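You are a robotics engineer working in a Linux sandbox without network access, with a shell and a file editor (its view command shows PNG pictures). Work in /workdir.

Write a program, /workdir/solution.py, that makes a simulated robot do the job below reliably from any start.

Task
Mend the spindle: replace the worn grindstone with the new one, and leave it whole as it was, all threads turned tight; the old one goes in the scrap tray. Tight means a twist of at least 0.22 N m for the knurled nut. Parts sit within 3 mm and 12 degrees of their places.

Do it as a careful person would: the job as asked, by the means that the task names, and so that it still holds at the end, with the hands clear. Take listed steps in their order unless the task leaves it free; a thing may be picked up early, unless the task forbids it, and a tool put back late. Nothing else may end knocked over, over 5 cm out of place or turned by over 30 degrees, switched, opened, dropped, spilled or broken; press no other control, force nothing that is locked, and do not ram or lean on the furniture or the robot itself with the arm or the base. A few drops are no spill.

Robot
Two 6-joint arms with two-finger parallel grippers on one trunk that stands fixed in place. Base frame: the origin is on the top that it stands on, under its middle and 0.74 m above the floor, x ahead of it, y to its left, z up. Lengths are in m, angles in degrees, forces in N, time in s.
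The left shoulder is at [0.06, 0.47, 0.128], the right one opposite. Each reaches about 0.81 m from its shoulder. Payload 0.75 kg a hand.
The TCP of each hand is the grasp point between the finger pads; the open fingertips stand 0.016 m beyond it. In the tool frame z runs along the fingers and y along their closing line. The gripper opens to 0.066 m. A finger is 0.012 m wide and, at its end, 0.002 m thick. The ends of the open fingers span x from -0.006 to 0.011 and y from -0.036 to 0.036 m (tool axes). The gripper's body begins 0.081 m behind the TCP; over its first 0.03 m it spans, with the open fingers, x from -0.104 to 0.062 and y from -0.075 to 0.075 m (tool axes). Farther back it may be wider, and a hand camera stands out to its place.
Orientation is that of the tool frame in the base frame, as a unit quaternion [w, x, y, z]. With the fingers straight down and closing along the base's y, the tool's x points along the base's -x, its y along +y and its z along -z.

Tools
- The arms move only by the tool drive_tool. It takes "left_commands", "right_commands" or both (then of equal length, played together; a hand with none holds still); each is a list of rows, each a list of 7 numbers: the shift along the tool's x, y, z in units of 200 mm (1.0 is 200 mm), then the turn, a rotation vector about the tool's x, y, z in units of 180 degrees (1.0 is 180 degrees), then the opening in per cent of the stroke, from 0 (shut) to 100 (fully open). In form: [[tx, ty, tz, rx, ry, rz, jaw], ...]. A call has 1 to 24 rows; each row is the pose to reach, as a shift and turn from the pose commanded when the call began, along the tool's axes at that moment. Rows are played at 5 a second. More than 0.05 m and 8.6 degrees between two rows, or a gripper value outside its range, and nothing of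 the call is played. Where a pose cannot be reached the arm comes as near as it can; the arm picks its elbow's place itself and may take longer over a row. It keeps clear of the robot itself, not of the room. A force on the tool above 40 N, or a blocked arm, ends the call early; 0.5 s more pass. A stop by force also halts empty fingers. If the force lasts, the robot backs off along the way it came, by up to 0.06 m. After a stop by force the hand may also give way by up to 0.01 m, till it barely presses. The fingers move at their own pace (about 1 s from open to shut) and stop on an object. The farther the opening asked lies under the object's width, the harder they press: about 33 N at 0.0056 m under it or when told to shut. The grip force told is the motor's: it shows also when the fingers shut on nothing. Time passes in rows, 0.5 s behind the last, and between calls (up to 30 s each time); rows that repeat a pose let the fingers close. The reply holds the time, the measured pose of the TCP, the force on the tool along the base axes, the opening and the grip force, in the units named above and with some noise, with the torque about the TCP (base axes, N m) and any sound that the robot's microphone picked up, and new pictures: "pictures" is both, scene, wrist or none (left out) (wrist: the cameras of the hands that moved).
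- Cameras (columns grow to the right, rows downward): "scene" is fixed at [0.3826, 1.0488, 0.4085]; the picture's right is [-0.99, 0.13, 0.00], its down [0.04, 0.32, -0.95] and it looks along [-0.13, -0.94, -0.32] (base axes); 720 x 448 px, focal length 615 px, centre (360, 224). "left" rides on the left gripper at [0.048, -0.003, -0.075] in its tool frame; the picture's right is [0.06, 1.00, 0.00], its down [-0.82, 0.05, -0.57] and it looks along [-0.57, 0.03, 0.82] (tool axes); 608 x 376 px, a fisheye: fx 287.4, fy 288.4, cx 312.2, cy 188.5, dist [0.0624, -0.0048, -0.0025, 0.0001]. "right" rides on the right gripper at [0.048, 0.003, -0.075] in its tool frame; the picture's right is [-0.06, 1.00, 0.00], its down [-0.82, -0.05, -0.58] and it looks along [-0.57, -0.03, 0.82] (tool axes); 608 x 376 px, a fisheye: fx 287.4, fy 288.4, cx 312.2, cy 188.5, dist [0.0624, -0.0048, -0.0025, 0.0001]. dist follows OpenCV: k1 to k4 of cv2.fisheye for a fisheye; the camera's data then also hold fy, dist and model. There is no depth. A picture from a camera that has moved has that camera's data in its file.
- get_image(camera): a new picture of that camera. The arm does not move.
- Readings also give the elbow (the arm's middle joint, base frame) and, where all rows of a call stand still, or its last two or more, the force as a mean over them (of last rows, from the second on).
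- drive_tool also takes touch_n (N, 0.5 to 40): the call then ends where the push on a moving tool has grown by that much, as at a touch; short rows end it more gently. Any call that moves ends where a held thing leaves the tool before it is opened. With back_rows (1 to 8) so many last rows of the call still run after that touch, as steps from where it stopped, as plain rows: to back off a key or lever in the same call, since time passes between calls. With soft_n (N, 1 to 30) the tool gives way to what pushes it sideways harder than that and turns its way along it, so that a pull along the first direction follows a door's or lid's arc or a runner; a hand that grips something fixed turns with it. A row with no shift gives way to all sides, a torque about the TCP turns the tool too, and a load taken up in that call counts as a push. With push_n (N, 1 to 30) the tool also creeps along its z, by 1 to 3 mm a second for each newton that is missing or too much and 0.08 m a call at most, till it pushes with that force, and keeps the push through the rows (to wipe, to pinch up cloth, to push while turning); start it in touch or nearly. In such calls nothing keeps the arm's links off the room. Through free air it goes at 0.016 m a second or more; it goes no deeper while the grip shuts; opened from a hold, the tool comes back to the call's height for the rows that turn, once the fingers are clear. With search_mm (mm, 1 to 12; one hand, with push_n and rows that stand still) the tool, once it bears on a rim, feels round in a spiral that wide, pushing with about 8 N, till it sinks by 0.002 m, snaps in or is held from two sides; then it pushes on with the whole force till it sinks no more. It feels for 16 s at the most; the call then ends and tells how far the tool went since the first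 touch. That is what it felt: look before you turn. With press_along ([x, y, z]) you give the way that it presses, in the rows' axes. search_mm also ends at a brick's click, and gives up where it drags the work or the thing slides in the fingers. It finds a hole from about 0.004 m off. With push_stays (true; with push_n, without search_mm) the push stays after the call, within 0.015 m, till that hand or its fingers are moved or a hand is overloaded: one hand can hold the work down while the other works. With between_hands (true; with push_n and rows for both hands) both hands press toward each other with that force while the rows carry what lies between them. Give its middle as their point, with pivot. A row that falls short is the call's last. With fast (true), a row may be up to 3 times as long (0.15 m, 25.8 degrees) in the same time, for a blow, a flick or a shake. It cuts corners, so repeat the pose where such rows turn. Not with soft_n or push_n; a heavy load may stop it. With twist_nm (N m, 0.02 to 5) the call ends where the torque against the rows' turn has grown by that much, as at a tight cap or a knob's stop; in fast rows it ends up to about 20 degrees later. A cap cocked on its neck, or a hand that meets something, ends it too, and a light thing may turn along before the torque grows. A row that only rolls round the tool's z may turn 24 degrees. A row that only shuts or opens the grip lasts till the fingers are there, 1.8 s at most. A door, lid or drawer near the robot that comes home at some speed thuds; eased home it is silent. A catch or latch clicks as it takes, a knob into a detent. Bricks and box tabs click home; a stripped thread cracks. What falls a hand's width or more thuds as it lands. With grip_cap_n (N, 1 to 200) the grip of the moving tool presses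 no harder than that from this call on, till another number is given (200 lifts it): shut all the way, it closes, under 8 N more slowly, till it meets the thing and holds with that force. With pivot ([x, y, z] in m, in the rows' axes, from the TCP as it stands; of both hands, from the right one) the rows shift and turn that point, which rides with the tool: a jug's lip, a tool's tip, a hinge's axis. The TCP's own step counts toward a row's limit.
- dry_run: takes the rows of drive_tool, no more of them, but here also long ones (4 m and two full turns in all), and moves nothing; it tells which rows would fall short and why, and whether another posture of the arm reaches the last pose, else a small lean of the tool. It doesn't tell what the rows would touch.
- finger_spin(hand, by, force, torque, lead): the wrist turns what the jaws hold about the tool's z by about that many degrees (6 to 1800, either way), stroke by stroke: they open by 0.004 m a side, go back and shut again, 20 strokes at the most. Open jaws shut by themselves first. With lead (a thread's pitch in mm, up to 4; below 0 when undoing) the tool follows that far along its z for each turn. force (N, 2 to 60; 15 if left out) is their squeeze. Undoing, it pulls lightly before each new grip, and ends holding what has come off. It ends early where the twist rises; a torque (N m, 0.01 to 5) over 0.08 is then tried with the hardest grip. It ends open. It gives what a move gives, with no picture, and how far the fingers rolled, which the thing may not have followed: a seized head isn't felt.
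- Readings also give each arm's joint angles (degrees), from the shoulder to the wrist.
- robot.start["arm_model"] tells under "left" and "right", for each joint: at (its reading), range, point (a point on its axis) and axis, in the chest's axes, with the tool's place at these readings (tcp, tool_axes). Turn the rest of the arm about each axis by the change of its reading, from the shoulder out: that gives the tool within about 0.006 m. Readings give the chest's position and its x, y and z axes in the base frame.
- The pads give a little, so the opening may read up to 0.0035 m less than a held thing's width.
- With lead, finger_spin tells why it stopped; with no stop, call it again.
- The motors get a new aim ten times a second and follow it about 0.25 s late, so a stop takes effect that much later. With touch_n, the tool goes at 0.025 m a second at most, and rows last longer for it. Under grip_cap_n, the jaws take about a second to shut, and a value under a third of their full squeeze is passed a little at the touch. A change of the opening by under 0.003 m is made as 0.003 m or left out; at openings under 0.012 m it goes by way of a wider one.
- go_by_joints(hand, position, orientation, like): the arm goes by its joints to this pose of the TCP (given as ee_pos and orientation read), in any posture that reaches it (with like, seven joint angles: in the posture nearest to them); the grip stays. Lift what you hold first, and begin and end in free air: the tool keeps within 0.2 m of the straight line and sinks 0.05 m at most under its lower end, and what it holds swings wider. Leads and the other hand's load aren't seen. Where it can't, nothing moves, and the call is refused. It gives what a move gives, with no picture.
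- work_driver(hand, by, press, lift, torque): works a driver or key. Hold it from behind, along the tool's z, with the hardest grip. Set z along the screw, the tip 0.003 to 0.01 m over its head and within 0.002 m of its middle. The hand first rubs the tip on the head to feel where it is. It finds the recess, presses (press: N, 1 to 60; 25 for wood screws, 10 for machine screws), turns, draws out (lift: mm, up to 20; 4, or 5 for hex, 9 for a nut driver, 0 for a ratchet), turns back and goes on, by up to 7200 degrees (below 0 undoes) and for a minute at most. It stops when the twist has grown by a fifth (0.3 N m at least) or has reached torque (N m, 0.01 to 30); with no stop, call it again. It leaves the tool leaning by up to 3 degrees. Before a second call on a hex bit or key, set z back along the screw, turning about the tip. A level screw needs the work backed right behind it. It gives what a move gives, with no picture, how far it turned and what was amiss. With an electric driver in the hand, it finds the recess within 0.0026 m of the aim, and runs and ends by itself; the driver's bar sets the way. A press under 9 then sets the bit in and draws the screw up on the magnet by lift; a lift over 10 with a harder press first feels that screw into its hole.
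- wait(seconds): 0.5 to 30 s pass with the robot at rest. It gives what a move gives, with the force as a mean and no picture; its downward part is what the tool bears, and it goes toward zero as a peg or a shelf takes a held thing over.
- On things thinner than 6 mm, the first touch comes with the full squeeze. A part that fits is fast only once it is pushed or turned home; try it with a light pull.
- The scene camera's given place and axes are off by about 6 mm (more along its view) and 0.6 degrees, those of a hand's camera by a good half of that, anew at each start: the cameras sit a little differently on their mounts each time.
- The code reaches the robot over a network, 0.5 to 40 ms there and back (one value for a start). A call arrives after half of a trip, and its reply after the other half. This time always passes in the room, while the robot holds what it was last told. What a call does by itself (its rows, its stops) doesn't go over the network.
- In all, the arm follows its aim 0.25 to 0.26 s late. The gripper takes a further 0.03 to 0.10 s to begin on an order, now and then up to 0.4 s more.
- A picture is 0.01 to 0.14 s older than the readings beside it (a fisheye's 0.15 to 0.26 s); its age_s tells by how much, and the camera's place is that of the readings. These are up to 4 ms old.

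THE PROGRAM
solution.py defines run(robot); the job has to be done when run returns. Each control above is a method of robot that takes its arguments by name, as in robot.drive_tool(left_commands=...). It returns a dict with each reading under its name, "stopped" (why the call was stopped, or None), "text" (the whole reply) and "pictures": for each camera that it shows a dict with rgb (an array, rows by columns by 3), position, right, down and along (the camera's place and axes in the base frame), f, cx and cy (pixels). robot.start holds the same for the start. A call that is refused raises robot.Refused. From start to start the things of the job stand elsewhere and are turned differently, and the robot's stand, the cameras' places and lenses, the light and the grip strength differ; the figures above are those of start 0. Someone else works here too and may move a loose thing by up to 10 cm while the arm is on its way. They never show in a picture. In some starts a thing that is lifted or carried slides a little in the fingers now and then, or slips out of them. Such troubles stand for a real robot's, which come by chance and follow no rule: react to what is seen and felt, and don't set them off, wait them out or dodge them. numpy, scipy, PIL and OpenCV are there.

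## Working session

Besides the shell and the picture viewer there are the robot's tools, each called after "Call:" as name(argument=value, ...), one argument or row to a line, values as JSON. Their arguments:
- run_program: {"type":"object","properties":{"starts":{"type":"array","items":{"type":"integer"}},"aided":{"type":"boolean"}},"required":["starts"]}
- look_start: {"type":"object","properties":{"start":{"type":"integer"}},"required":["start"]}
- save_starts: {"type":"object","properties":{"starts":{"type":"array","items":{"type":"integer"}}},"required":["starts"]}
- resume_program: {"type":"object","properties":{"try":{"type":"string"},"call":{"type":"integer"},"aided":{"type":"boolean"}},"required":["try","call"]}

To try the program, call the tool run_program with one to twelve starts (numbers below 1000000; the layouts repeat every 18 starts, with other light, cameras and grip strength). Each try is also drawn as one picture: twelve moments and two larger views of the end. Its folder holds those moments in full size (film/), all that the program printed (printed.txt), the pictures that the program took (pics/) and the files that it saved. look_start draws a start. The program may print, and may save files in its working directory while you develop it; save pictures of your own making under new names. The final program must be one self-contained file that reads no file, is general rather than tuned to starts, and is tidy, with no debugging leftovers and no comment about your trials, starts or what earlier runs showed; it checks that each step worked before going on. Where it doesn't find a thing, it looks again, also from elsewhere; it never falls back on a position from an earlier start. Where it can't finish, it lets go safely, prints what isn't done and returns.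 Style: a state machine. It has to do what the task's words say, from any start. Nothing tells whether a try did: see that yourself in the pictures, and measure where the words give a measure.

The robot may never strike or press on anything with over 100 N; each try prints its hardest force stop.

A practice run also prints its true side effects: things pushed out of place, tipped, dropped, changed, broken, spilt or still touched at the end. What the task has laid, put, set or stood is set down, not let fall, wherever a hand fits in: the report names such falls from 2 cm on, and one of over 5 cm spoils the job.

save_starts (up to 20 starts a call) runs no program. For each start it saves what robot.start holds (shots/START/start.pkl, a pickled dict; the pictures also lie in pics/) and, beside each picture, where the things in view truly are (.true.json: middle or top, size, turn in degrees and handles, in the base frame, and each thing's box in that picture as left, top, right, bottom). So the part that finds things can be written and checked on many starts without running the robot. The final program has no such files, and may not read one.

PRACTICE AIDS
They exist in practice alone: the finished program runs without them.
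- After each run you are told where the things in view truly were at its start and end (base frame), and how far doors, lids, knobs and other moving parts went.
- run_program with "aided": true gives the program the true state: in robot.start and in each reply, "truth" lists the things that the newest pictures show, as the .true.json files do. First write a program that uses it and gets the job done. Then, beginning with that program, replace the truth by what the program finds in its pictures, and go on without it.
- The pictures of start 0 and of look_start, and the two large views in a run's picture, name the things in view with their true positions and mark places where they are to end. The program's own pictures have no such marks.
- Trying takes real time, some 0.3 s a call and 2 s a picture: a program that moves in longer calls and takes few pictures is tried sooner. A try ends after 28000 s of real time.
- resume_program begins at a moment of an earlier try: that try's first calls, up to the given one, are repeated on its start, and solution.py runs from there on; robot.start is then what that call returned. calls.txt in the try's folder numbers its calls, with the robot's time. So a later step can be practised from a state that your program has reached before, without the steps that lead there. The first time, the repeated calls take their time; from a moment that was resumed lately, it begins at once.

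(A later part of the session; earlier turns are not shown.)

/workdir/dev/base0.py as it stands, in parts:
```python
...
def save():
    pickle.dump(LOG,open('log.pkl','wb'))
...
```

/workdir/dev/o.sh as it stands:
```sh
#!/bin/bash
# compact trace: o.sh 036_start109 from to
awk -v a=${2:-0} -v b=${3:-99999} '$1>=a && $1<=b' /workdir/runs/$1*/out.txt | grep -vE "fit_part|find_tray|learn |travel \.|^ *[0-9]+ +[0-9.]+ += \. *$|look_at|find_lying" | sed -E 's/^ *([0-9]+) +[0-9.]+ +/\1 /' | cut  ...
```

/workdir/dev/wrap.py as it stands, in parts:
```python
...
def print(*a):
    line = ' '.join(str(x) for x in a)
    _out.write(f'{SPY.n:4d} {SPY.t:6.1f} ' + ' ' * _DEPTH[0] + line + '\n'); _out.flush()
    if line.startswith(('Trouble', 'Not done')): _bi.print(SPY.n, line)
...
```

```bash
cd /workdir && ls dev dev/src && cat dev/build.sh dev/resume.sh
```

```text
dev:
ba.py
base0.py
build.sh
cache
cam.py
e1.py
e10.py
e11.py
e12.py
e13.py
e14.py
e15.py
e2.py
e3.py
e4.py
e5.py
e6.py
e7.py
e8.py
e9.py
ed.py
final_v1.py
final_v2.py
final_v3.py
fingers.py
g.pkl
kin.py
lib.py
lying.py
mksnap.py
mont.py
o.sh
replay.py
resume.sh
scan.py
shots.py
sim.py
slips.py
snap_194_flange_off.pkl
snap_384_flange_on.pkl
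src
src_before_049
src_before_pass
src_final_v1
src_final_v2
src_final_v3
src_v1
src_v2
src_v3
src_v3b
src_with_rake
surv.py
t1.py
t2.py
t_1024.py
t_1047.py
t_11.py
t_137.py
t_137b.py
t_137c.py
t_219.py
t_anom.py
t_axis.py
t_cal.py
t_cal2.py
t_cal3.py
t_calsum.py
t_drops.py
t_drops2.py
t_fric.py
t_fric2.py
t_gap.py
t_hold.py
t_leaf.py
t_leaf2.py
t_lying.py
t_mc.py
t_mcg.py
t_mcp.py
t_mcw.py
t_moved.py
t_new.py
t_nopose.py
t_parts.py
t_plan.py
t_r47.py
t_r47b.py
t_r47c.py
t_rake.py
t_right.py
t_ring.py
t_s118.py
t_seeds.py
t_sim2.py
t_sim3.py
t_sim4.py
t_slide.py
t_someone.py
t_start.py
t_stray.py
t_turn.py
t_wide.py
t_wring.py
t_yaw.py
tags.py
tumbled.pkl
wrap.py
x1.py
x10.py
x11.py
x2.py
x3.py
x4.py
x5.py
x6.py
x7.py
x8.py
x9.py

dev/src:
a_geometry.py
b_photo.py
c_things.py
d_arm.py
e_room.py
f_job.py
#!/bin/bash
# build.sh            -> final solution.py
# build.sh dev [file] -> with the logging wrapper (and an optional experiment that redefines run)
cd /workdir
cat dev/src/*.py > solution.py
if [ "$1" = dev ]; then cat $2 dev/wrap.py >> solution.py; fi
python3 -m py_compile solution.py && rm -rf __pycache__ && wc -l solution.py
#!/bin/bash
# resume.sh <snapshot file> [experiment]
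cd /workdir; dev/build.sh dev $2; sed -i "s#^RESUME = None#RESUME = '$(realpath $1)'#" solution.py
```

```bash
cd /workdir && dev/resume.sh dev/snap_194_flange_off.pkl && (cd dev && (OMP_NUM_THREADS=1 timeout 900 python3 sim.py logged 0 36 0.04 0.15 > /tmp/sim_v4.txt 2>&1 &) )
```

```text
2307 solution.py
```

Call:
resume_program(
  try="063_start1051",
  call=192,
  aided=true,
)

```text
start 1051: the program ran to its end; ended at 865 s after 464 calls; force stops 0; side effects: none; picture: runs/066_start1051/film.png
truly, at the start (base frame, m): new grindstone middle [0.112, 0.027, 0.013], turned -164.0 degrees; clamp flange middle [0.247, 0.177, 0.093], turned -135.0 degrees; knurled nut middle [0.247, 0.177, 0.107], turned -135.0 degrees; wheel guard middle [0.248, 0.177, 0.08], turned -135.0 degrees; worn grindstone middle [0.247, 0.177, 0.074], turned -135.0 degrees; scrap tray top [0.453, 0.396, 0.004], turned -135.0 degrees; scrap tray middle [0.453, 0.396, 0.011], turned -135.0 degrees; leaflet middle [0.377, 0.01, 0.133], turned -139.0 degrees
truly, at the end (base frame, m): new grindstone middle [0.248, 0.177, 0.074], turned 108.0 degrees; clamp flange middle [0.248, 0.177, 0.093], turned -25.0 degrees; knurled nut middle [0.247, 0.177, 0.107], turned -57.0 degrees; wheel guard middle [0.248, 0.177, 0.08], turned -134.0 degrees; worn grindstone middle [0.476, 0.412, 0.017], turned -85.0 degrees; scrap tray top [0.476, 0.412, 0.004], turned -133.0 degrees; scrap tray middle [0.476, 0.412, 0.011], turned -133.0 degrees
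583 Trouble while trying to fit the guard: the left arm did not get there: stopped in row 1 (left hand): the held thing left the tool; the commanded pose is now the measured one
calls 658 t 865.2 real 857 from 03:56:23 cpu 117
```

```bash
cd /workdir; tail -15 /tmp/sim_v4.txt; cat runs/066_start1051/printed.txt | tail -20; dev/o.sh 066_start1051 0 1000 150 | tail -70
```

```text
ok logged 21 sp [0.15  0.001]@89 new [0.19 0.28] leaf [-0.2  0.1] calls 254 14s events 3 hits []
ok logged 22 sp [0.15  0.097]@89 new [0.17 0.27] leaf [-0.18  0.17] calls 246 7s events 2 hits []
ok logged 23 sp [0.242 0.179]@-134 new [0.11 0.08] leaf [ 0.46 -0.03] calls 194 7s events 0 hits []
ok logged 24 sp [0.143 0.1  ]@90 new [0.18 0.29] leaf [-0.16  0.07] calls 325 21s events 3 hits []
ok logged 25 sp [0.253 0.18 ]@-135 new [0.12 0.03] leaf [0.39 0.01] calls 178 3s events 1 hits []
ok logged 26 sp [0.248 0.179]@-135 new [0.09 0.07] leaf [ 0.31 -0.04] calls 198 5s events 0 hits []
ok logged 27 sp [0.146 0.103]@90 new [0.24 0.31] leaf [-0.16  0.08] calls 272 9s events 3 hits []
ok logged 28 sp [0.247 0.179]@-135 new [0.13 0.  ] leaf [ 0.47 -0.04] calls 195 4s events 4 hits []
ok logged 29 sp [0.174 0.108]@-135 new [ 0.02 -0.11] leaf [0.42 0.02] calls 209 9s events 1 hits []
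ok logged 30 sp [0.251 0.182]@-134 new [0.12 0.07] leaf [0.45 0.06] calls 178 3s events 0 hits []
ok logged 31 sp [ 0.174 -0.035]@135 new [0.2  0.14] leaf [-0.1  -0.18] calls 241 4s events 2 hits []
ok logged 32 sp [0.252 0.18 ]@-135 new [ 0.11 -0.06] leaf [0.47 0.02] calls 234 7s events 4 hits []
ok logged 33 sp [0.149 0.101]@90 new [0.09 0.28] leaf [-0.18  0.24] calls 238 6s events 2 hits []
ok logged 34 sp [0.251 0.181]@-135 new [0.07 0.08] leaf [0.45 0.08] calls 208 7s events 2 hits []
ok logged 35 sp [ 0.254 -0.103]@136 new [0.07 0.1 ] leaf [ 0.19 -0.29] calls 192 11s events 0 hits []
583 Trouble while trying to fit the guard: the left arm did not get there: stopped in row 1 (left hand): the held thing left the tool; the commanded pose is now the measured one
calls 658 t 865.2 real 857 from 03:56:23 cpu 117
482 track . nut = True (251.7,179.6,106.6) err(4.7,2.6,1.6) tilt 0 yaw -21.0
488 turn_nut 440 160 = False foot (251.7,179.6,105.3) F [2.1, -5.9, 7.1] w 0.0323 err(4.7,2.6,1.3) tilt 0 yaw 57.0
492 track . nut = True (252.1,179.5,105.3) err(5.1,2.5,1.3) tilt 0 yaw 57.0
498 turn_nut 440 160 = False foot (252.1,179.5,103.9) F [3.1, -4.5, 0.4] w 0.0328 err(5.1,2.5,0.9) tilt 0 yaw 140.0
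502 track . nut = True (251.9,179.8,103.9) err(4.9,2.8,0.9) tilt 0 yaw 140.0
506 turn_nut 440 160 = False foot (251.9,179.8,102.5) F [5.0, -7.0, 0.2] w 0.033 err(4.9,2.8,1.5) tilt 0 yaw -139.0
510 track . nut = True (252.0,179.8,102.4) err(5.0,2.8,1.4) tilt 0 yaw -140.0
514 ** stopped: stopped in row 16 (left hand): the torque grew by the amount asked; the commanded pose is now the measured one heard: None
514 turn_nut 440 160 = True foot (252.0,179.8,101.1) F [-0.5, 2.5, 0.9] w 0.0323 err(5.0,2.8,1.1) tilt 0 yaw -56.0
514 = State.NUT_TIGHT 
514 nut_tight 
518 track . nut = True (251.7,180.2,100.7) err(4.7,3.2,0.7) tilt 0 yaw -56.0
525 wring left 0.38 = 0.4175 
527 guard_on 
527 bring guard spindle
527 take guard spindle
527 face_guard 
530 spot . guard (111.0,298.0,0.0) 0.12 = True (117.7,302.5,-1.9) err(6.7,4.5,-1.9) tilt 0 yaw -105.0
532 spot . guard (117.7,302.5,-1.9) 0.12 = True (118.2,299.3,-2.8) err(7.2,1.3,-2.8) tilt 0 yaw -105.0
532 choose_grip guard spindle = (left, 0.048, (120.4,298.1,133.7) y-30/l-0) 
532 take_hold left guard (120.4,298.1,133.7) y-30/l-0 0.048
534 spot . guard (118.2,299.3,-2.8) 0.12 = True (116.8,300.1,-1.9) err(5.8,2.1,-1.9) tilt 0 yaw -105.0
543 settle left (118.9,298.9,155.1) y-30/l-0 = None miss (-0.7,-0.3,-0.7) 0.3deg
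544 spot . guard (116.8,300.1,-1.9) 0.03 = True (116.8,300.6,-2.9) err(5.8,2.6,-2.9) tilt 0 yaw -105.0
550 lower left (119.0,299.3,133.6) y-30/l-0 5 = False miss (0.5,-0.2,-0.1) F [0.6, -0.8, 2.3]
552 check_hold left guard = . hold (-0.1,0.8,133.1) w 0.0246 tip 1.0 err(8.7,2.0,-0.6) tilt 0 yaw -105.0
552 = True w 0.0246 hold (-0.1,0.8,133.1)
553 = left 
553 fit_on left
555 check_hold left guard = . hold (-0.3,0.8,133.1) w 0.0246 tip 0.7 err(5.4,1.8,1.8) tilt 2 yaw -133.0
555 slide_on left (253.9,176.7,146.2) y-60/l1
564 settle left (253.9,176.7,253.7) y-60/l1 = None miss (-0.2,-0.1,0.6) 0.3deg
583 ** stopped: stopped in row 1 (left hand): the held thing left the tool; the commanded pose is now the measured one heard: None
583 Trouble while trying to fit the guard: the left arm did not get there: stopped in row 1 (left hand): the held thing left the tool; the commanded p
583 recover 
585 guard_on 
585 seek guard
585 put guard (253.2,178.0,12.0)@-106 = None tilt 0 to 0 mid (253.2,178.0,79.5) true (250.0,174.0,80.0) tilt 0
588 track . guard = True (255.7,175.6,10.1) err(5.7,1.6,-1.9) tilt 0 yaw -137.0
588 bring guard spindle
588 take guard spindle
588 face_guard 
590 spot . guard (255.7,175.6,10.1) 0.12 = True (256.2,178.9,12.1) err(6.2,4.9,0.1) tilt 0 yaw -137.0
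590 choose_grip guard spindle = (left, 0.048, (257.5,176.8,148.6) y-60/l-0) 
590 take_hold left guard (257.5,176.8,148.6) y-60/l-0 0.048
592 track . guard = True (255.2,175.9,11.9) err(5.2,1.9,-0.1) tilt 0 yaw -137.0
595 settle left (256.4,173.7,168.9) y-60/l-0 = None miss (0.4,-0.4,1.3) 0.1deg
596 track . guard = True (255.4,176.2,11.5) err(5.4,2.2,-0.5) tilt 0 yaw -137.0
601 lower left (256.7,174.0,148.0) y-60/l-0 5 = False miss (0.2,0.3,1.1) F [0.6, -1.0, 2.8]
603 check_hold left guard = . hold (0.3,-1.0,135.9) w 0.0246 tip 1.1 err(6.6,-0.2,1.0) tilt 1 yaw -137.0
603 = True w 0.0246 hold (0.3,-1.0,135.9)
604 = left 
604 fit_on left
606 check_hold left guard = . hold (0.8,-0.4,135.8) w 0.0246 tip 0.1 err(5.6,1.9,0.9) tilt 1 yaw -135.0
606 slide_on left (253.8,176.2,148.9) y-58/l1
612 settle left (253.8,176.2,256.4) y-58/l1 = None miss (0.5,0.5,-0.1) 0.2deg
642 lower left (253.8,176.2,136.9) y-58/l1 5 = True miss (0.5,-0.5,12.6) F [-1.7, 2.3, 6.0]
649 ** stopped: None heard: snap
650 press left (253.8,176.2,148.9) y-58/l1 35 = True miss (-0.0,0.0,-0.6) F [8.7, 10.1, 14.5, 18.5, 18.9, 19.1, 23.5, 2.4]
650 = True 
650 = True 
650 = left 
650 put guard (253.1,177.9,12.5)@-135 = None tilt 0 to 110 mid (253.1,177.9,80.0) true (248.0,177.0,80.0) tilt 0
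652 let_go left spindle = None 
653 track . guard = True (253.3,178.3,15.3) err(5.3,1.3,3.3) tilt 0 yaw -134.0
653 check 
653 face_guard 
657 spot . guard (253.3,178.3,15.3) 0.12 = True (254.2,180.1,12.1) err(6.2,3.1,0.1) tilt 0 yaw -134.0
657 leave 
657 recover 
```

View /workdir/runs/066_start1051/film.png

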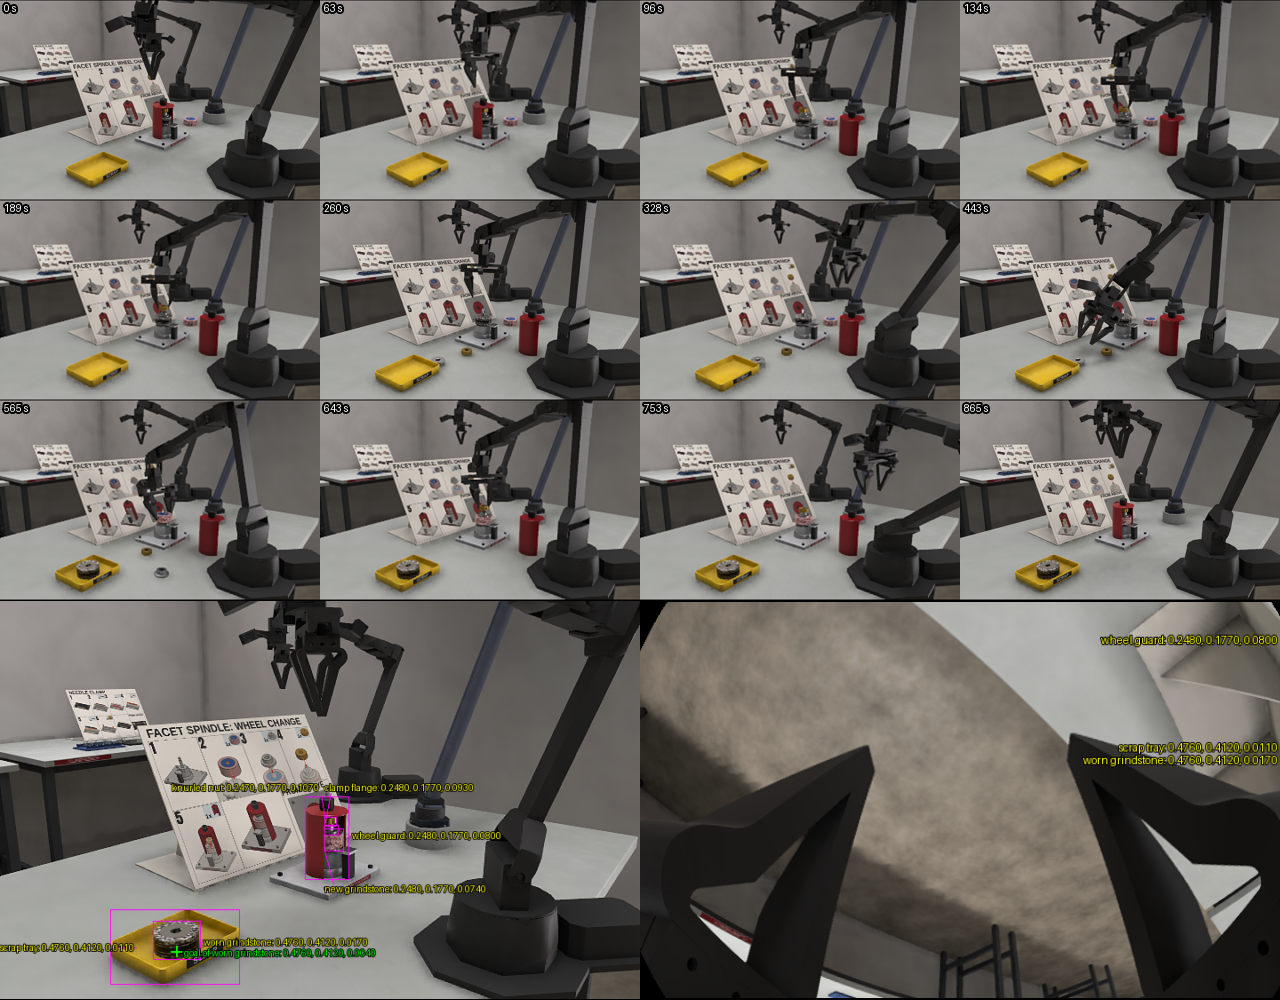

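```bash
cd /workdir && grep -c '^ok' /tmp/sim_v4.txt; grep -v '^ok' /tmp/sim_v4.txt | head; dev/build.sh && awk 'length>100' solution.py | wc -l; grep -n -i -E "pickle|open\(|truth|RESUME|debug|start [0-9]|TODO" solution.py | head; cp solution.py dev/final_v4.py; cp -r dev/src dev/src_final_v4
```

```text
36
2190 solution.py
0
```

Call:
run_program(
  starts=[1056,1057,1058,1059,1060,1061,1062,1063,1064,1065,1066,1067],
  aided=false,
)

```text
start 1056: the program ran to its end; ended at 648 s after 550 calls; force stops 0; side effects: none; picture: runs/067_start1056/film.png
truly, at the start (base frame, m): new grindstone middle [0.115, 0.068, 0.013], turned -106.0 degrees; clamp flange middle [0.247, 0.177, 0.093], turned -135.0 degrees; knurled nut middle [0.247, 0.177, 0.107], turned -135.0 degrees; wheel guard middle [0.248, 0.177, 0.08], turned -135.0 degrees; worn grindstone middle [0.247, 0.177, 0.074], turned -135.0 degrees; scrap tray top [0.453, 0.396, 0.004], turned -135.0 degrees; scrap tray middle [0.453, 0.396, 0.011], turned -135.0 degrees; leaflet middle [0.46, 0.069, 0.133], turned -116.0 degrees
truly, at the end (base frame, m): new grindstone middle [0.247, 0.177, 0.074], turned -166.0 degrees; clamp flange middle [0.248, 0.177, 0.093], turned 44.0 degrees; knurled nut middle [0.247, 0.177, 0.107], turned 35.0 degrees; wheel guard middle [0.248, 0.177, 0.08], turned -136.0 degrees; worn grindstone middle [0.454, 0.393, 0.017], turned -55.0 degrees; scrap tray top [0.453, 0.396, 0.004], turned -135.0 degrees; scrap tray middle [0.453, 0.396, 0.011], turned -135.0 degrees
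Trouble while trying to tighten the nut: the nut took only 0.34 N m
Trouble while trying to tighten the nut: the nut took only 0.34 N m
Trouble while trying to tighten the nut: the nut took only 0.34 N m

start 1057: the program ran to its end; ended at 818 s after 712 calls; force stops 0; side effects: none; picture: runs/067_start1057/film.png
truly, at the start (base frame, m): new grindstone middle [0.198, 0.14, 0.013], turned 20.0 degrees; clamp flange middle [0.177, -0.035, 0.093], turned 135.0 degrees; knurled nut middle [0.177, -0.035, 0.107], turned 135.0 degrees; wheel guard middle [0.177, -0.036, 0.08], turned 135.0 degrees; worn grindstone middle [0.177, -0.035, 0.074], turned 135.0 degrees; scrap tray top [0.396, -0.24, 0.004], turned 135.0 degrees; scrap tray middle [0.396, -0.24, 0.011], turned 135.0 degrees
truly, at the end (base frame, m): new grindstone middle [0.177, -0.035, 0.074], turned 124.0 degrees; clamp flange middle [0.177, -0.035, 0.093], turned 51.0 degrees; knurled nut middle [0.177, -0.035, 0.107], turned -109.0 degrees; wheel guard middle [0.177, -0.036, 0.08], turned 131.0 degrees; worn grindstone middle [0.398, -0.237, 0.017], turned 165.0 degrees; scrap tray top [0.396, -0.24, 0.004], turned 135.0 degrees; scrap tray middle [0.396, -0.24, 0.011], turned 135.0 degrees
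Trouble while trying to tighten the nut: the nut took only 0.33 N m

start 1058: the program ran to its end; ended at 624 s after 546 calls; force stops 0; side effects: none; picture: runs/067_start1058/film.png
truly, at the start (base frame, m): new grindstone middle [0.108, -0.063, 0.013], turned -173.0 degrees; clamp flange middle [0.247, 0.177, 0.093], turned -135.0 degrees; wheel guard middle [0.248, 0.177, 0.08], turned -135.0 degrees; worn grindstone middle [0.247, 0.177, 0.074], turned -135.0 degrees; scrap tray top [0.453, 0.396, 0.004], turned -135.0 degrees; scrap tray middle [0.453, 0.396, 0.011], turned -135.0 degrees
truly, at the end (base frame, m): new grindstone middle [0.248, 0.177, 0.074], turned -174.0 degrees; clamp flange middle [0.248, 0.176, 0.093], turned -134.0 degrees; wheel guard middle [0.248, 0.177, 0.08], turned -135.0 degrees; worn grindstone middle [0.454, 0.395, 0.017], turned -86.0 degrees; scrap tray top [0.453, 0.396, 0.004], turned -135.0 degrees; scrap tray middle [0.453, 0.396, 0.011], turned -135.0 degrees

start 1059: the program ran to its end; ended at 851 s after 631 calls; force stops 0; side effects: none; picture: runs/067_start1059/film.png
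truly, at the start (base frame, m): new grindstone middle [0.091, 0.278, 0.013], turned -117.0 degrees; clamp flange middle [0.15, 0.1, 0.093], turned 90.0 degrees; knurled nut middle [0.15, 0.1, 0.107], turned 90.0 degrees; wheel guard middle [0.15, 0.1, 0.08], turned 90.0 degrees; worn grindstone middle [0.15, 0.1, 0.074], turned 90.0 degrees; scrap tray top [0.16, -0.2, 0.004], turned 90.0 degrees; scrap tray middle [0.16, -0.2, 0.011], turned 90.0 degrees
truly, at the end (base frame, m): new grindstone middle [0.15, 0.1, 0.074], turned -111.0 degrees; clamp flange middle [0.151, 0.1, 0.093], turned 88.0 degrees; knurled nut middle [0.15, 0.1, 0.107], turned -177.0 degrees; wheel guard middle [0.15, 0.1, 0.08], turned 89.0 degrees; worn grindstone middle [0.157, -0.197, 0.017], turned 51.0 degrees; scrap tray top [0.16, -0.2, 0.004], turned 90.0 degrees; scrap tray middle [0.16, -0.2, 0.011], turned 90.0 degrees
Trouble while trying to tighten the nut: the nut took only 0.28 N m

start 1060: the program ran to its end; ended at 752 s after 632 calls; force stops 0; side effects: none; picture: runs/067_start1060/film.png
truly, at the start (base frame, m): new grindstone middle [0.069, 0.082, 0.013], turned 17.0 degrees; clamp flange middle [0.247, 0.177, 0.093], turned -135.0 degrees; wheel guard middle [0.248, 0.177, 0.08], turned -135.0 degrees; worn grindstone middle [0.247, 0.177, 0.074], turned -135.0 degrees; scrap tray top [0.453, 0.396, 0.004], turned -135.0 degrees; scrap tray middle [0.453, 0.396, 0.011], turned -135.0 degrees; leaflet middle [0.453, 0.085, 0.133], turned -128.0 degrees
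truly, at the end (base frame, m): new grindstone middle [0.248, 0.176, 0.074], turned -20.0 degrees; clamp flange middle [0.248, 0.177, 0.093], turned 95.0 degrees; wheel guard middle [0.248, 0.177, 0.08], turned -135.0 degrees; worn grindstone middle [0.459, 0.4, 0.017], turned -76.0 degrees; scrap tray top [0.453, 0.396, 0.004], turned -135.0 degrees; scrap tray middle [0.453, 0.396, 0.011], turned -135.0 degrees; leaflet middle [0.453, 0.085, 0.133], turned -128.0 degrees
Trouble while trying to fit the flange: the left arm did not get there: stopped in row 21 (left hand): the held thing left the tool; the commanded pose is now the measured one

start 1061: the program ran to its end; ended at 734 s after 618 calls; force stops 0; side effects: none; picture: runs/067_start1061/film.png
truly, at the start (base frame, m): new grindstone middle [0.073, 0.101, 0.013], turned -167.0 degrees; clamp flange middle [0.247, -0.106, 0.093], turned 135.0 degrees; knurled nut middle [0.247, -0.106, 0.107], turned 135.0 degrees; wheel guard middle [0.247, -0.106, 0.08], turned 135.0 degrees; worn grindstone middle [0.247, -0.106, 0.074], turned 135.0 degrees; scrap tray top [0.481, -0.301, 0.004], turned 127.0 degrees; leaflet middle [0.174, -0.282, 0.133], turned 149.0 degrees; scrap tray middle [0.481, -0.301, 0.011], turned 127.0 degrees
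truly, at the end (base frame, m): new grindstone middle [0.247, -0.106, 0.074], turned -60.0 degrees; clamp flange middle [0.247, -0.106, 0.093], turned 134.0 degrees; knurled nut middle [0.247, -0.106, 0.107], turned -162.0 degrees; wheel guard middle [0.247, -0.106, 0.08], turned 136.0 degrees; worn grindstone middle [0.481, -0.298, 0.017], turned 75.0 degrees; scrap tray top [0.482, -0.3, 0.004], turned 127.0 degrees; leaflet middle [0.174, -0.282, 0.133], turned 149.0 degrees; scrap tray middle [0.482, -0.3, 0.011], turned 127.0 degrees
Trouble while trying to tighten the nut: the nut took only 0.28 N m
Trouble while trying to fit the guard: the right arm did not get there: stopped in row 5 (right hand): the held thing left the tool; the commanded pose is now the measured one

start 1062: the program ran to its end; ended at 637 s after 565 calls; force stops 0; side effects: none; picture: runs/067_start1062/film.png
truly, at the start (base frame, m): new grindstone middle [0.165, 0.057, 0.013], turned 56.0 degrees; clamp flange middle [0.247, 0.177, 0.093], turned -135.0 degrees; wheel guard middle [0.248, 0.177, 0.08], turned -135.0 degrees; worn grindstone middle [0.247, 0.177, 0.074], turned -135.0 degrees; scrap tray top [0.453, 0.396, 0.004], turned -135.0 degrees; scrap tray middle [0.453, 0.396, 0.011], turned -135.0 degrees; leaflet middle [0.398, 0.029, 0.133], turned -136.0 degrees
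truly, at the end (base frame, m): new grindstone middle [0.248, 0.177, 0.074], turned 6.0 degrees; clamp flange middle [0.247, 0.176, 0.093], turned -128.0 degrees; wheel guard middle [0.248, 0.177, 0.08], turned -137.0 degrees; worn grindstone middle [0.455, 0.396, 0.017], turned -84.0 degrees; scrap tray top [0.453, 0.396, 0.004], turned -135.0 degrees; scrap tray middle [0.453, 0.396, 0.011], turned -135.0 degrees
Trouble while trying to put the worn stone in the scrap tray: the left arm did not get there: stopped in row 7 (left hand): the held thing left the tool; the commanded pose is now the measured one
Trouble while trying to tighten the nut: the nut took only 0.33 N m

start 1063: the program ran to its end; ended at 598 s after 517 calls; force stops 0; side effects: none; picture: runs/067_start1063/film.png
truly, at the start (base frame, m): new grindstone middle [0.23, 0.049, 0.013], turned -135.0 degrees; clamp flange middle [0.177, 0.177, 0.093], turned -135.0 degrees; wheel guard middle [0.177, 0.177, 0.08], turned -135.0 degrees; worn grindstone middle [0.177, 0.177, 0.074], turned -135.0 degrees; scrap tray top [0.382, 0.396, 0.004], turned -135.0 degrees; scrap tray middle [0.382, 0.396, 0.011], turned -135.0 degrees; leaflet middle [0.289, -0.129, 0.133], turned -140.0 degrees
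truly, at the end (base frame, m): new grindstone middle [0.177, 0.177, 0.074], turned -35.0 degrees; clamp flange middle [0.176, 0.176, 0.093], turned -165.0 degrees; wheel guard middle [0.177, 0.177, 0.08], turned -136.0 degrees; worn grindstone middle [0.384, 0.397, 0.017], turned -75.0 degrees; scrap tray top [0.384, 0.396, 0.004], turned -135.0 degrees; scrap tray middle [0.384, 0.396, 0.011], turned -135.0 degrees; leaflet middle [0.289, -0.129, 0.133], turned -140.0 degrees

start 1064: the program ran to its end; ended at 630 s after 535 calls; force stops 0; side effects: none; picture: runs/067_start1064/film.png
truly, at the start (base frame, m): new grindstone middle [0.192, 0.027, 0.013], turned 18.0 degrees; clamp flange middle [0.247, 0.177, 0.093], turned -135.0 degrees; wheel guard middle [0.248, 0.177, 0.08], turned -135.0 degrees; worn grindstone middle [0.247, 0.177, 0.074], turned -135.0 degrees; scrap tray top [0.453, 0.396, 0.004], turned -135.0 degrees; scrap tray middle [0.453, 0.396, 0.011], turned -135.0 degrees; leaflet middle [0.527, 0.04, 0.133], turned -146.0 degrees
truly, at the end (base frame, m): new grindstone middle [0.247, 0.177, 0.074], turned -63.0 degrees; clamp flange middle [0.247, 0.176, 0.093], turned -135.0 degrees; wheel guard middle [0.248, 0.177, 0.08], turned -136.0 degrees; worn grindstone middle [0.45, 0.396, 0.017], turned -85.0 degrees; scrap tray top [0.453, 0.396, 0.004], turned -135.0 degrees; scrap tray middle [0.453, 0.396, 0.011], turned -135.0 degrees
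Trouble while trying to tighten the nut: the nut took only 0.35 N m

start 1065: the program ran to its end; ended at 917 s after 682 calls; force stops 0; side effects: none; picture: runs/067_start1065/film.png
truly, at the start (base frame, m): new grindstone middle [0.183, 0.276, 0.013], turned -14.0 degrees; clamp flange middle [0.15, 0.0, 0.093], turned 90.0 degrees; knurled nut middle [0.15, 0.0, 0.107], turned 90.0 degrees; wheel guard middle [0.15, 0.0, 0.08], turned 90.0 degrees; worn grindstone middle [0.15, 0.0, 0.074], turned 90.0 degrees; scrap tray top [0.16, -0.3, 0.004], turned 90.0 degrees; scrap tray middle [0.16, -0.3, 0.011], turned 90.0 degrees
truly, at the end (base frame, m): new grindstone middle [0.15, 0.0, 0.074], turned 26.0 degrees; clamp flange middle [0.15, 0.0, 0.093], turned 140.0 degrees; knurled nut middle [0.15, 0.0, 0.107], turned 163.0 degrees; wheel guard middle [0.15, 0.0, 0.08], turned 92.0 degrees; worn grindstone middle [0.158, -0.296, 0.017], turned -39.0 degrees; scrap tray top [0.16, -0.3, 0.004], turned 90.0 degrees; scrap tray middle [0.16, -0.3, 0.011], turned 90.0 degrees

start 1066: the program ran to its end; ended at 786 s after 591 calls; force stops 0; side effects: none; picture: runs/067_start1066/film.png
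truly, at the start (base frame, m): new grindstone middle [0.169, 0.275, 0.013], turned -93.0 degrees; clamp flange middle [0.15, 0.1, 0.093], turned 90.0 degrees; wheel guard middle [0.15, 0.1, 0.08], turned 90.0 degrees; worn grindstone middle [0.15, 0.1, 0.074], turned 90.0 degrees; scrap tray top [0.16, -0.2, 0.004], turned 90.0 degrees; scrap tray middle [0.16, -0.2, 0.011], turned 90.0 degrees
truly, at the end (base frame, m): new grindstone middle [0.15, 0.1, 0.074], turned -138.0 degrees; clamp flange middle [0.15, 0.1, 0.093], turned 110.0 degrees; wheel guard middle [0.15, 0.1, 0.08], turned 92.0 degrees; worn grindstone middle [0.159, -0.203, 0.017], turned 179.0 degrees; scrap tray top [0.161, -0.199, 0.004], turned 90.0 degrees; scrap tray middle [0.161, -0.199, 0.011], turned 90.0 degrees

start 1067: the program ran to its end; ended at 620 s after 537 calls; force stops 0; side effects: none; picture: runs/067_start1067/film.png
truly, at the start (base frame, m): new grindstone middle [0.115, 0.082, 0.013], turned 161.0 degrees; clamp flange middle [0.247, 0.177, 0.093], turned -135.0 degrees; wheel guard middle [0.248, 0.177, 0.08], turned -135.0 degrees; worn grindstone middle [0.247, 0.177, 0.074], turned -135.0 degrees; scrap tray top [0.453, 0.396, 0.004], turned -135.0 degrees; scrap tray middle [0.453, 0.396, 0.011], turned -135.0 degrees
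truly, at the end (base frame, m): new grindstone middle [0.248, 0.177, 0.074], turned 131.0 degrees; clamp flange middle [0.248, 0.177, 0.093], turned 103.0 degrees; wheel guard middle [0.248, 0.177, 0.08], turned -138.0 degrees; worn grindstone middle [0.454, 0.397, 0.017], turned -95.0 degrees; scrap tray top [0.453, 0.396, 0.004], turned -135.0 degrees; scrap tray middle [0.453, 0.396, 0.011], turned -135.0 degrees
```

```bash
cd /workdir; ls runs/067_start1058 runs/067_start1058/film | head -40; ls runs/067_start1058/pics | wc -l; for s in $(seq 1056 1067); do echo "== $s"; cat runs/067_start$s/printed.txt; done; tail -30 runs/067_start1058/calls.txt | cut -c1-220
```

```text
runs/067_start1058:
calls.txt
film
film.png
pics
printed.txt
solution.py

runs/067_start1058/film:
00_0s.png
01_42s.png
02_84s.png
03_104s.png
04_146s.png
05_182s.png
06_247s.png
07_290s.png
08_382s.png
09_436s.png
10_569s.png
11_624s.png
164
== 1056
Trouble while trying to tighten the nut: the nut took only 0.34 N m
Trouble while trying to tighten the nut: the nut took only 0.34 N m
Trouble while trying to tighten the nut: the nut took only 0.34 N m
== 1057
Trouble while trying to tighten the nut: the nut took only 0.33 N m
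== 1058
== 1059
Trouble while trying to tighten the nut: the nut took only 0.28 N m
== 1060
Trouble while trying to fit the flange: the left arm did not get there: stopped in row 21 (left hand): the held thing left the tool; the commanded pose is now the measured one
== 1061
Trouble while trying to tighten the nut: the nut took only 0.28 N m
Trouble while trying to fit the guard: the right arm did not get there: stopped in row 5 (right hand): the held thing left the tool; the commanded pose is now the measured one
== 1062
Trouble while trying to put the worn stone in the scrap tray: the left arm did not get there: stopped in row 7 (left hand): the held thing left the tool; the commanded pose is now the measured one
Trouble while trying to tighten the nut: the nut took only 0.33 N m
== 1063
== 1064
Trouble while trying to tighten the nut: the nut took only 0.35 N m
== 1065
== 1066
== 1067
517 598.7 s drive_tool
518 599.4 s drive_tool
519 600.1 s drive_tool
520 600.8 s drive_tool
521 601.6 s drive_tool
522 602.3 s drive_tool
523 603.0 s drive_tool
524 603.7 s drive_tool
525 604.5 s drive_tool
526 605.2 s drive_tool
527 605.9 s drive_tool
528 606.6 s drive_tool
529 607.4 s drive_tool
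530 608.1 s drive_tool
531 608.8 s drive_tool
532 609.5 s drive_tool
533 610.3 s drive_tool
534 611.0 s drive_tool
535 611.7 s drive_tool
536 612.4 s drive_tool
537 613.2 s drive_tool
538 613.9 s drive_tool
539 615.2 s drive_tool
540 616.5 s drive_tool
541 616.6 s get_image
542 617.8 s drive_tool
543 618.6 s drive_tool
544 620.7 s drive_tool
545 620.8 s get_image
546 623.8 s drive_tool
```

```bash
cd /workdir && grep -n "def wring" -A62 solution.py; grep -n "def nut_tight" -A40 solution.py; grep -n "def check(" -A40 solution.py
```

```text
1039:    def wring(self, torque):
1040-        """Roll the wrist on till a torque is met or the fingers slip.  Returns the most it met."""
1041-        roll, twists = np.radians([0, 0, 0, 0, 0, 1.2]), [0]
1042-        while max(twists) < torque and len(twists) < 26 and np.sum(np.greater(twists, SNUG)) < 6:
1043-            self.drive([self.aim + roll])
1044-            twists.append(-np.dot(self.read('ft_torque'), self.read_pose()[:3, 2]))
1045-        self.drive([self.aim - roll])
1046-        return max(twists)
1047-
1048-    def comes_up(self, pull):
1049-        """Pull lightly at what the fingers grip, and ease off again if it stays."""
1050-        aim, slack, height = self.aim, self.slack, self.height()
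1051-        for _ in range(5):
1052-            self.move(0.003)
1053-            if self.height() - height > 0.0035:
1054-                return True
1055-            if -self.push() > pull:
1056-                break
1057-        self.drive([aim])
1058-        self.slack = slack
1059-        return False
1060-
1061-    def set_fingers(self, opening):
1062-        self.opening = opening
1063-        self.drive([self.aim] * 2)
1064-
1065-    def grips(self, part):
1066-        return self.opening == 0 and any(-0.006 < self.read('width') - 2 * radius < 0.0025
1067-                                         for radius, _, _ in part.tiers)
1068-
1069-    def place_photo(self, photo):
1070-        photo.pose = pose_of(self.shoulder, photo.joints + self.offsets) @ self.mount
1071-        return photo
1072-
1073-    def photo_of(self, picture):
1074-        photo = Photo(picture, self.mount, self.tint)
1075-        mask_fingers(photo, self.read('width'))
1076-        photo.joints = joints_of(self.shoulder, camera_pose(picture) @ inverse(self.given_mount))
1077-        return self.place_photo(photo)
1078-
1079-    def picture(self):
1080-        return self.robot.get_image(camera=self.side)['pictures'][self.side]
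1081-
1082-    def photo(self):
1083-        return self.photo_of(self.picture())
1084-
1085-    def fit_mount(self, pictures):
1086-        """Find how the camera sits on the hand from the outline of the open fingers."""
1087-        brightest = np.max([picture['rgb'] for picture in pictures], axis=0)
1088-        photo = Photo(dict(pictures[0], rgb=brightest), self.given_mount)
1089-        fit = align(photo, finger_outline(), np.eye(4), spread(0.25, 0.003), 28, pieces=2)
1090-        if fit.quality() < 0.7:
1091-            raise Setback(f'the {self.side} camera does not show the fingertips')
1092-        self.mount = inverse(fit.pose) @ self.given_mount
1093-
1094-
1095-class Calibration:
1096-    """Kalman filter for the arms' joint offsets and the spindle's pose, fed with its pictures."""
1097-
1098-    def __init__(self, arms, guard):
1099-        self.arms, self.guard = arms, guard
1100-        self.state = np.zeros(15)
1101-        self.cov = np.diag(np.r_[np.radians([0.8, 0.8, 1, 2, 2, 3.5] * 2), 0.04, 0.04, 0.2] ** 2)
1589:    def nut_tight(self):
1590-        if not self.nut_is_on():
1591-            return State.NUT_ON
1592-        arm, nut, tries = self.worker, self.nut, self.setbacks[State.NUT_TIGHT]
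1593-        self.grip_nut(self.stroke[1] - 10 * tries)      # each try meets other knurls
1594-        twist = arm.wring(FIRM)
1595-        arm.set_fingers(nut.opening)
1596-        self.twist = max(self.twist, twist) if twist > SNUG else 0
1597-        if not self.twist:
1598-            return State.NUT_DOWN
1599-        if self.twist < (FIRM if tries < SETBACKS - 2 else TIGHT):
1600-            raise Setback(f'the nut took only {self.twist:.2f} N m')
1601-        arm.move(nut.bite + 0.025, pace=0.012)
1602-
1603-    def guard_on(self):
1604-        self.put_on(self.guard)
1605-
1606-    def check(self):
1607-        guard, spindle = self.guard, self.room.spindle
1608-        self.face_guard()
1609-        turned = abs(wrapped(guard.yaw - heading(spindle[:3, 0]))) > 7 + self.setbacks[State.CHECK]
1610-        if turned or guard.tumbled or distance(guard.foot, spindle[:3, 3]) > 0.015:
1611-            print('The guard does not sit in its place')
1612-            return State.GUARD_ON
1613-
1614-    # ------------------------------------------------------------------------------ looking
1615-
1616-    def go(self, arm, pose):
1617-        for other in self.arms:
1618-            if other is not arm:
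1619-                self.retire(other)
1620-        self.room.travel(arm, pose)
1621-
1622-    def retire(self, arm):
1623-        if np.linalg.norm((arm.pose() - arm.rest_pose)[:3, 3]) > 0.07:
1624-            self.room.travel(arm, arm.rest_pose)
1625-
1626-    def look_costs(self, arm, point, slant=0, side=None):
1627-        """Tool poses that show a point, best from `slant` degrees toward the heading `side`."""
1628-        sights = SIGHTS_PAST_LOAD if arm.load else SIGHTS
1629-        poses = hand_pose(point, YAWS, np.c_[np.arange(-30, 41, 10)], sights[:, None, None])
1606:    def check(self):
1607-        guard, spindle = self.guard, self.room.spindle
1608-        self.face_guard()
1609-        turned = abs(wrapped(guard.yaw - heading(spindle[:3, 0]))) > 7 + self.setbacks[State.CHECK]
1610-        if turned or guard.tumbled or distance(guard.foot, spindle[:3, 3]) > 0.015:
1611-            print('The guard does not sit in its place')
1612-            return State.GUARD_ON
1613-
1614-    # ------------------------------------------------------------------------------ looking
1615-
1616-    def go(self, arm, pose):
1617-        for other in self.arms:
1618-            if other is not arm:
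1619-                self.retire(other)
1620-        self.room.travel(arm, pose)
1621-
1622-    def retire(self, arm):
1623-        if np.linalg.norm((arm.pose() - arm.rest_pose)[:3, 3]) > 0.07:
1624-            self.room.travel(arm, arm.rest_pose)
1625-
1626-    def look_costs(self, arm, point, slant=0, side=None):
1627-        """Tool poses that show a point, best from `slant` degrees toward the heading `side`."""
1628-        sights = SIGHTS_PAST_LOAD if arm.load else SIGHTS
1629-        poses = hand_pose(point, YAWS, np.c_[np.arange(-30, 41, 10)], sights[:, None, None])
1630-        eye = (poses @ arm.mount)[..., :3, 3] - point
1631-        askew = np.degrees(np.arctan2(distance(eye, [0, 0]), eye[..., 2])) - slant
1632-        costs = self.room.cost(arm, poses) + (askew / 20) ** 2 + 2 * np.linalg.norm(eye, axis=-1)
1633-        costs += angle_between(poses, arm.pose()) / 200
1634-        sight = point + np.multiply.outer(np.linspace(0.15, 0.7, 6), eye)
1635-        costs += 2 * (self.room.gaps(sight).min(axis=0) < 0.01)
1636-        if side is not None:
1637-            costs += (wrapped(heading(eye) - side) / 50) ** 2
1638-        return poses, costs
1639-
1640-    def viewer(self, point):
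1641-        """The arm that best sees a point."""
1642-        return min(self.arms, key=lambda arm: self.look_costs(arm, point)[1].min()
1643-                   + distance(arm.pose()[:3, 3], point))
1644-
1645-    def look_at(self, arm, point, slant=0, side=None):
1646-        """Take a photo of a point, with the given arm or else with the one that sees it best."""
```

```bash
cd /workdir && ls runs/067_start1058/pics | tail -16; python3 - <<'E'
from PIL import Image, ImageDraw
import glob
W=[]
for s in range(1056,1068):
    f=sorted(glob.glob(f'runs/067_start{s}/film/*.png'))[-1]
    im=Image.open(f).convert('RGB'); 
    im=im.resize((480,int(480*im.height/im.width)))
    ImageDraw.Draw(im).text((4,14),str(s),fill='yellow')
    W.append(im)
w,h=W[0].size
M=Image.new('RGB',(w*3,h*4))
for i,im in enumerate(W): M.paste(im,(i%3*w,i//3*h))
M.save('view/ends067.png'); print(M.size)
E
```

```text
502_left.json
502_left.png
517_left.json
517_left.png
519_left.json
519_left.png
527_left.json
527_left.png
535_left.json
535_left.png
538_left.json
538_left.png
584_left.json
584_left.png
588_left.json
588_left.png
(1440, 1200)
```

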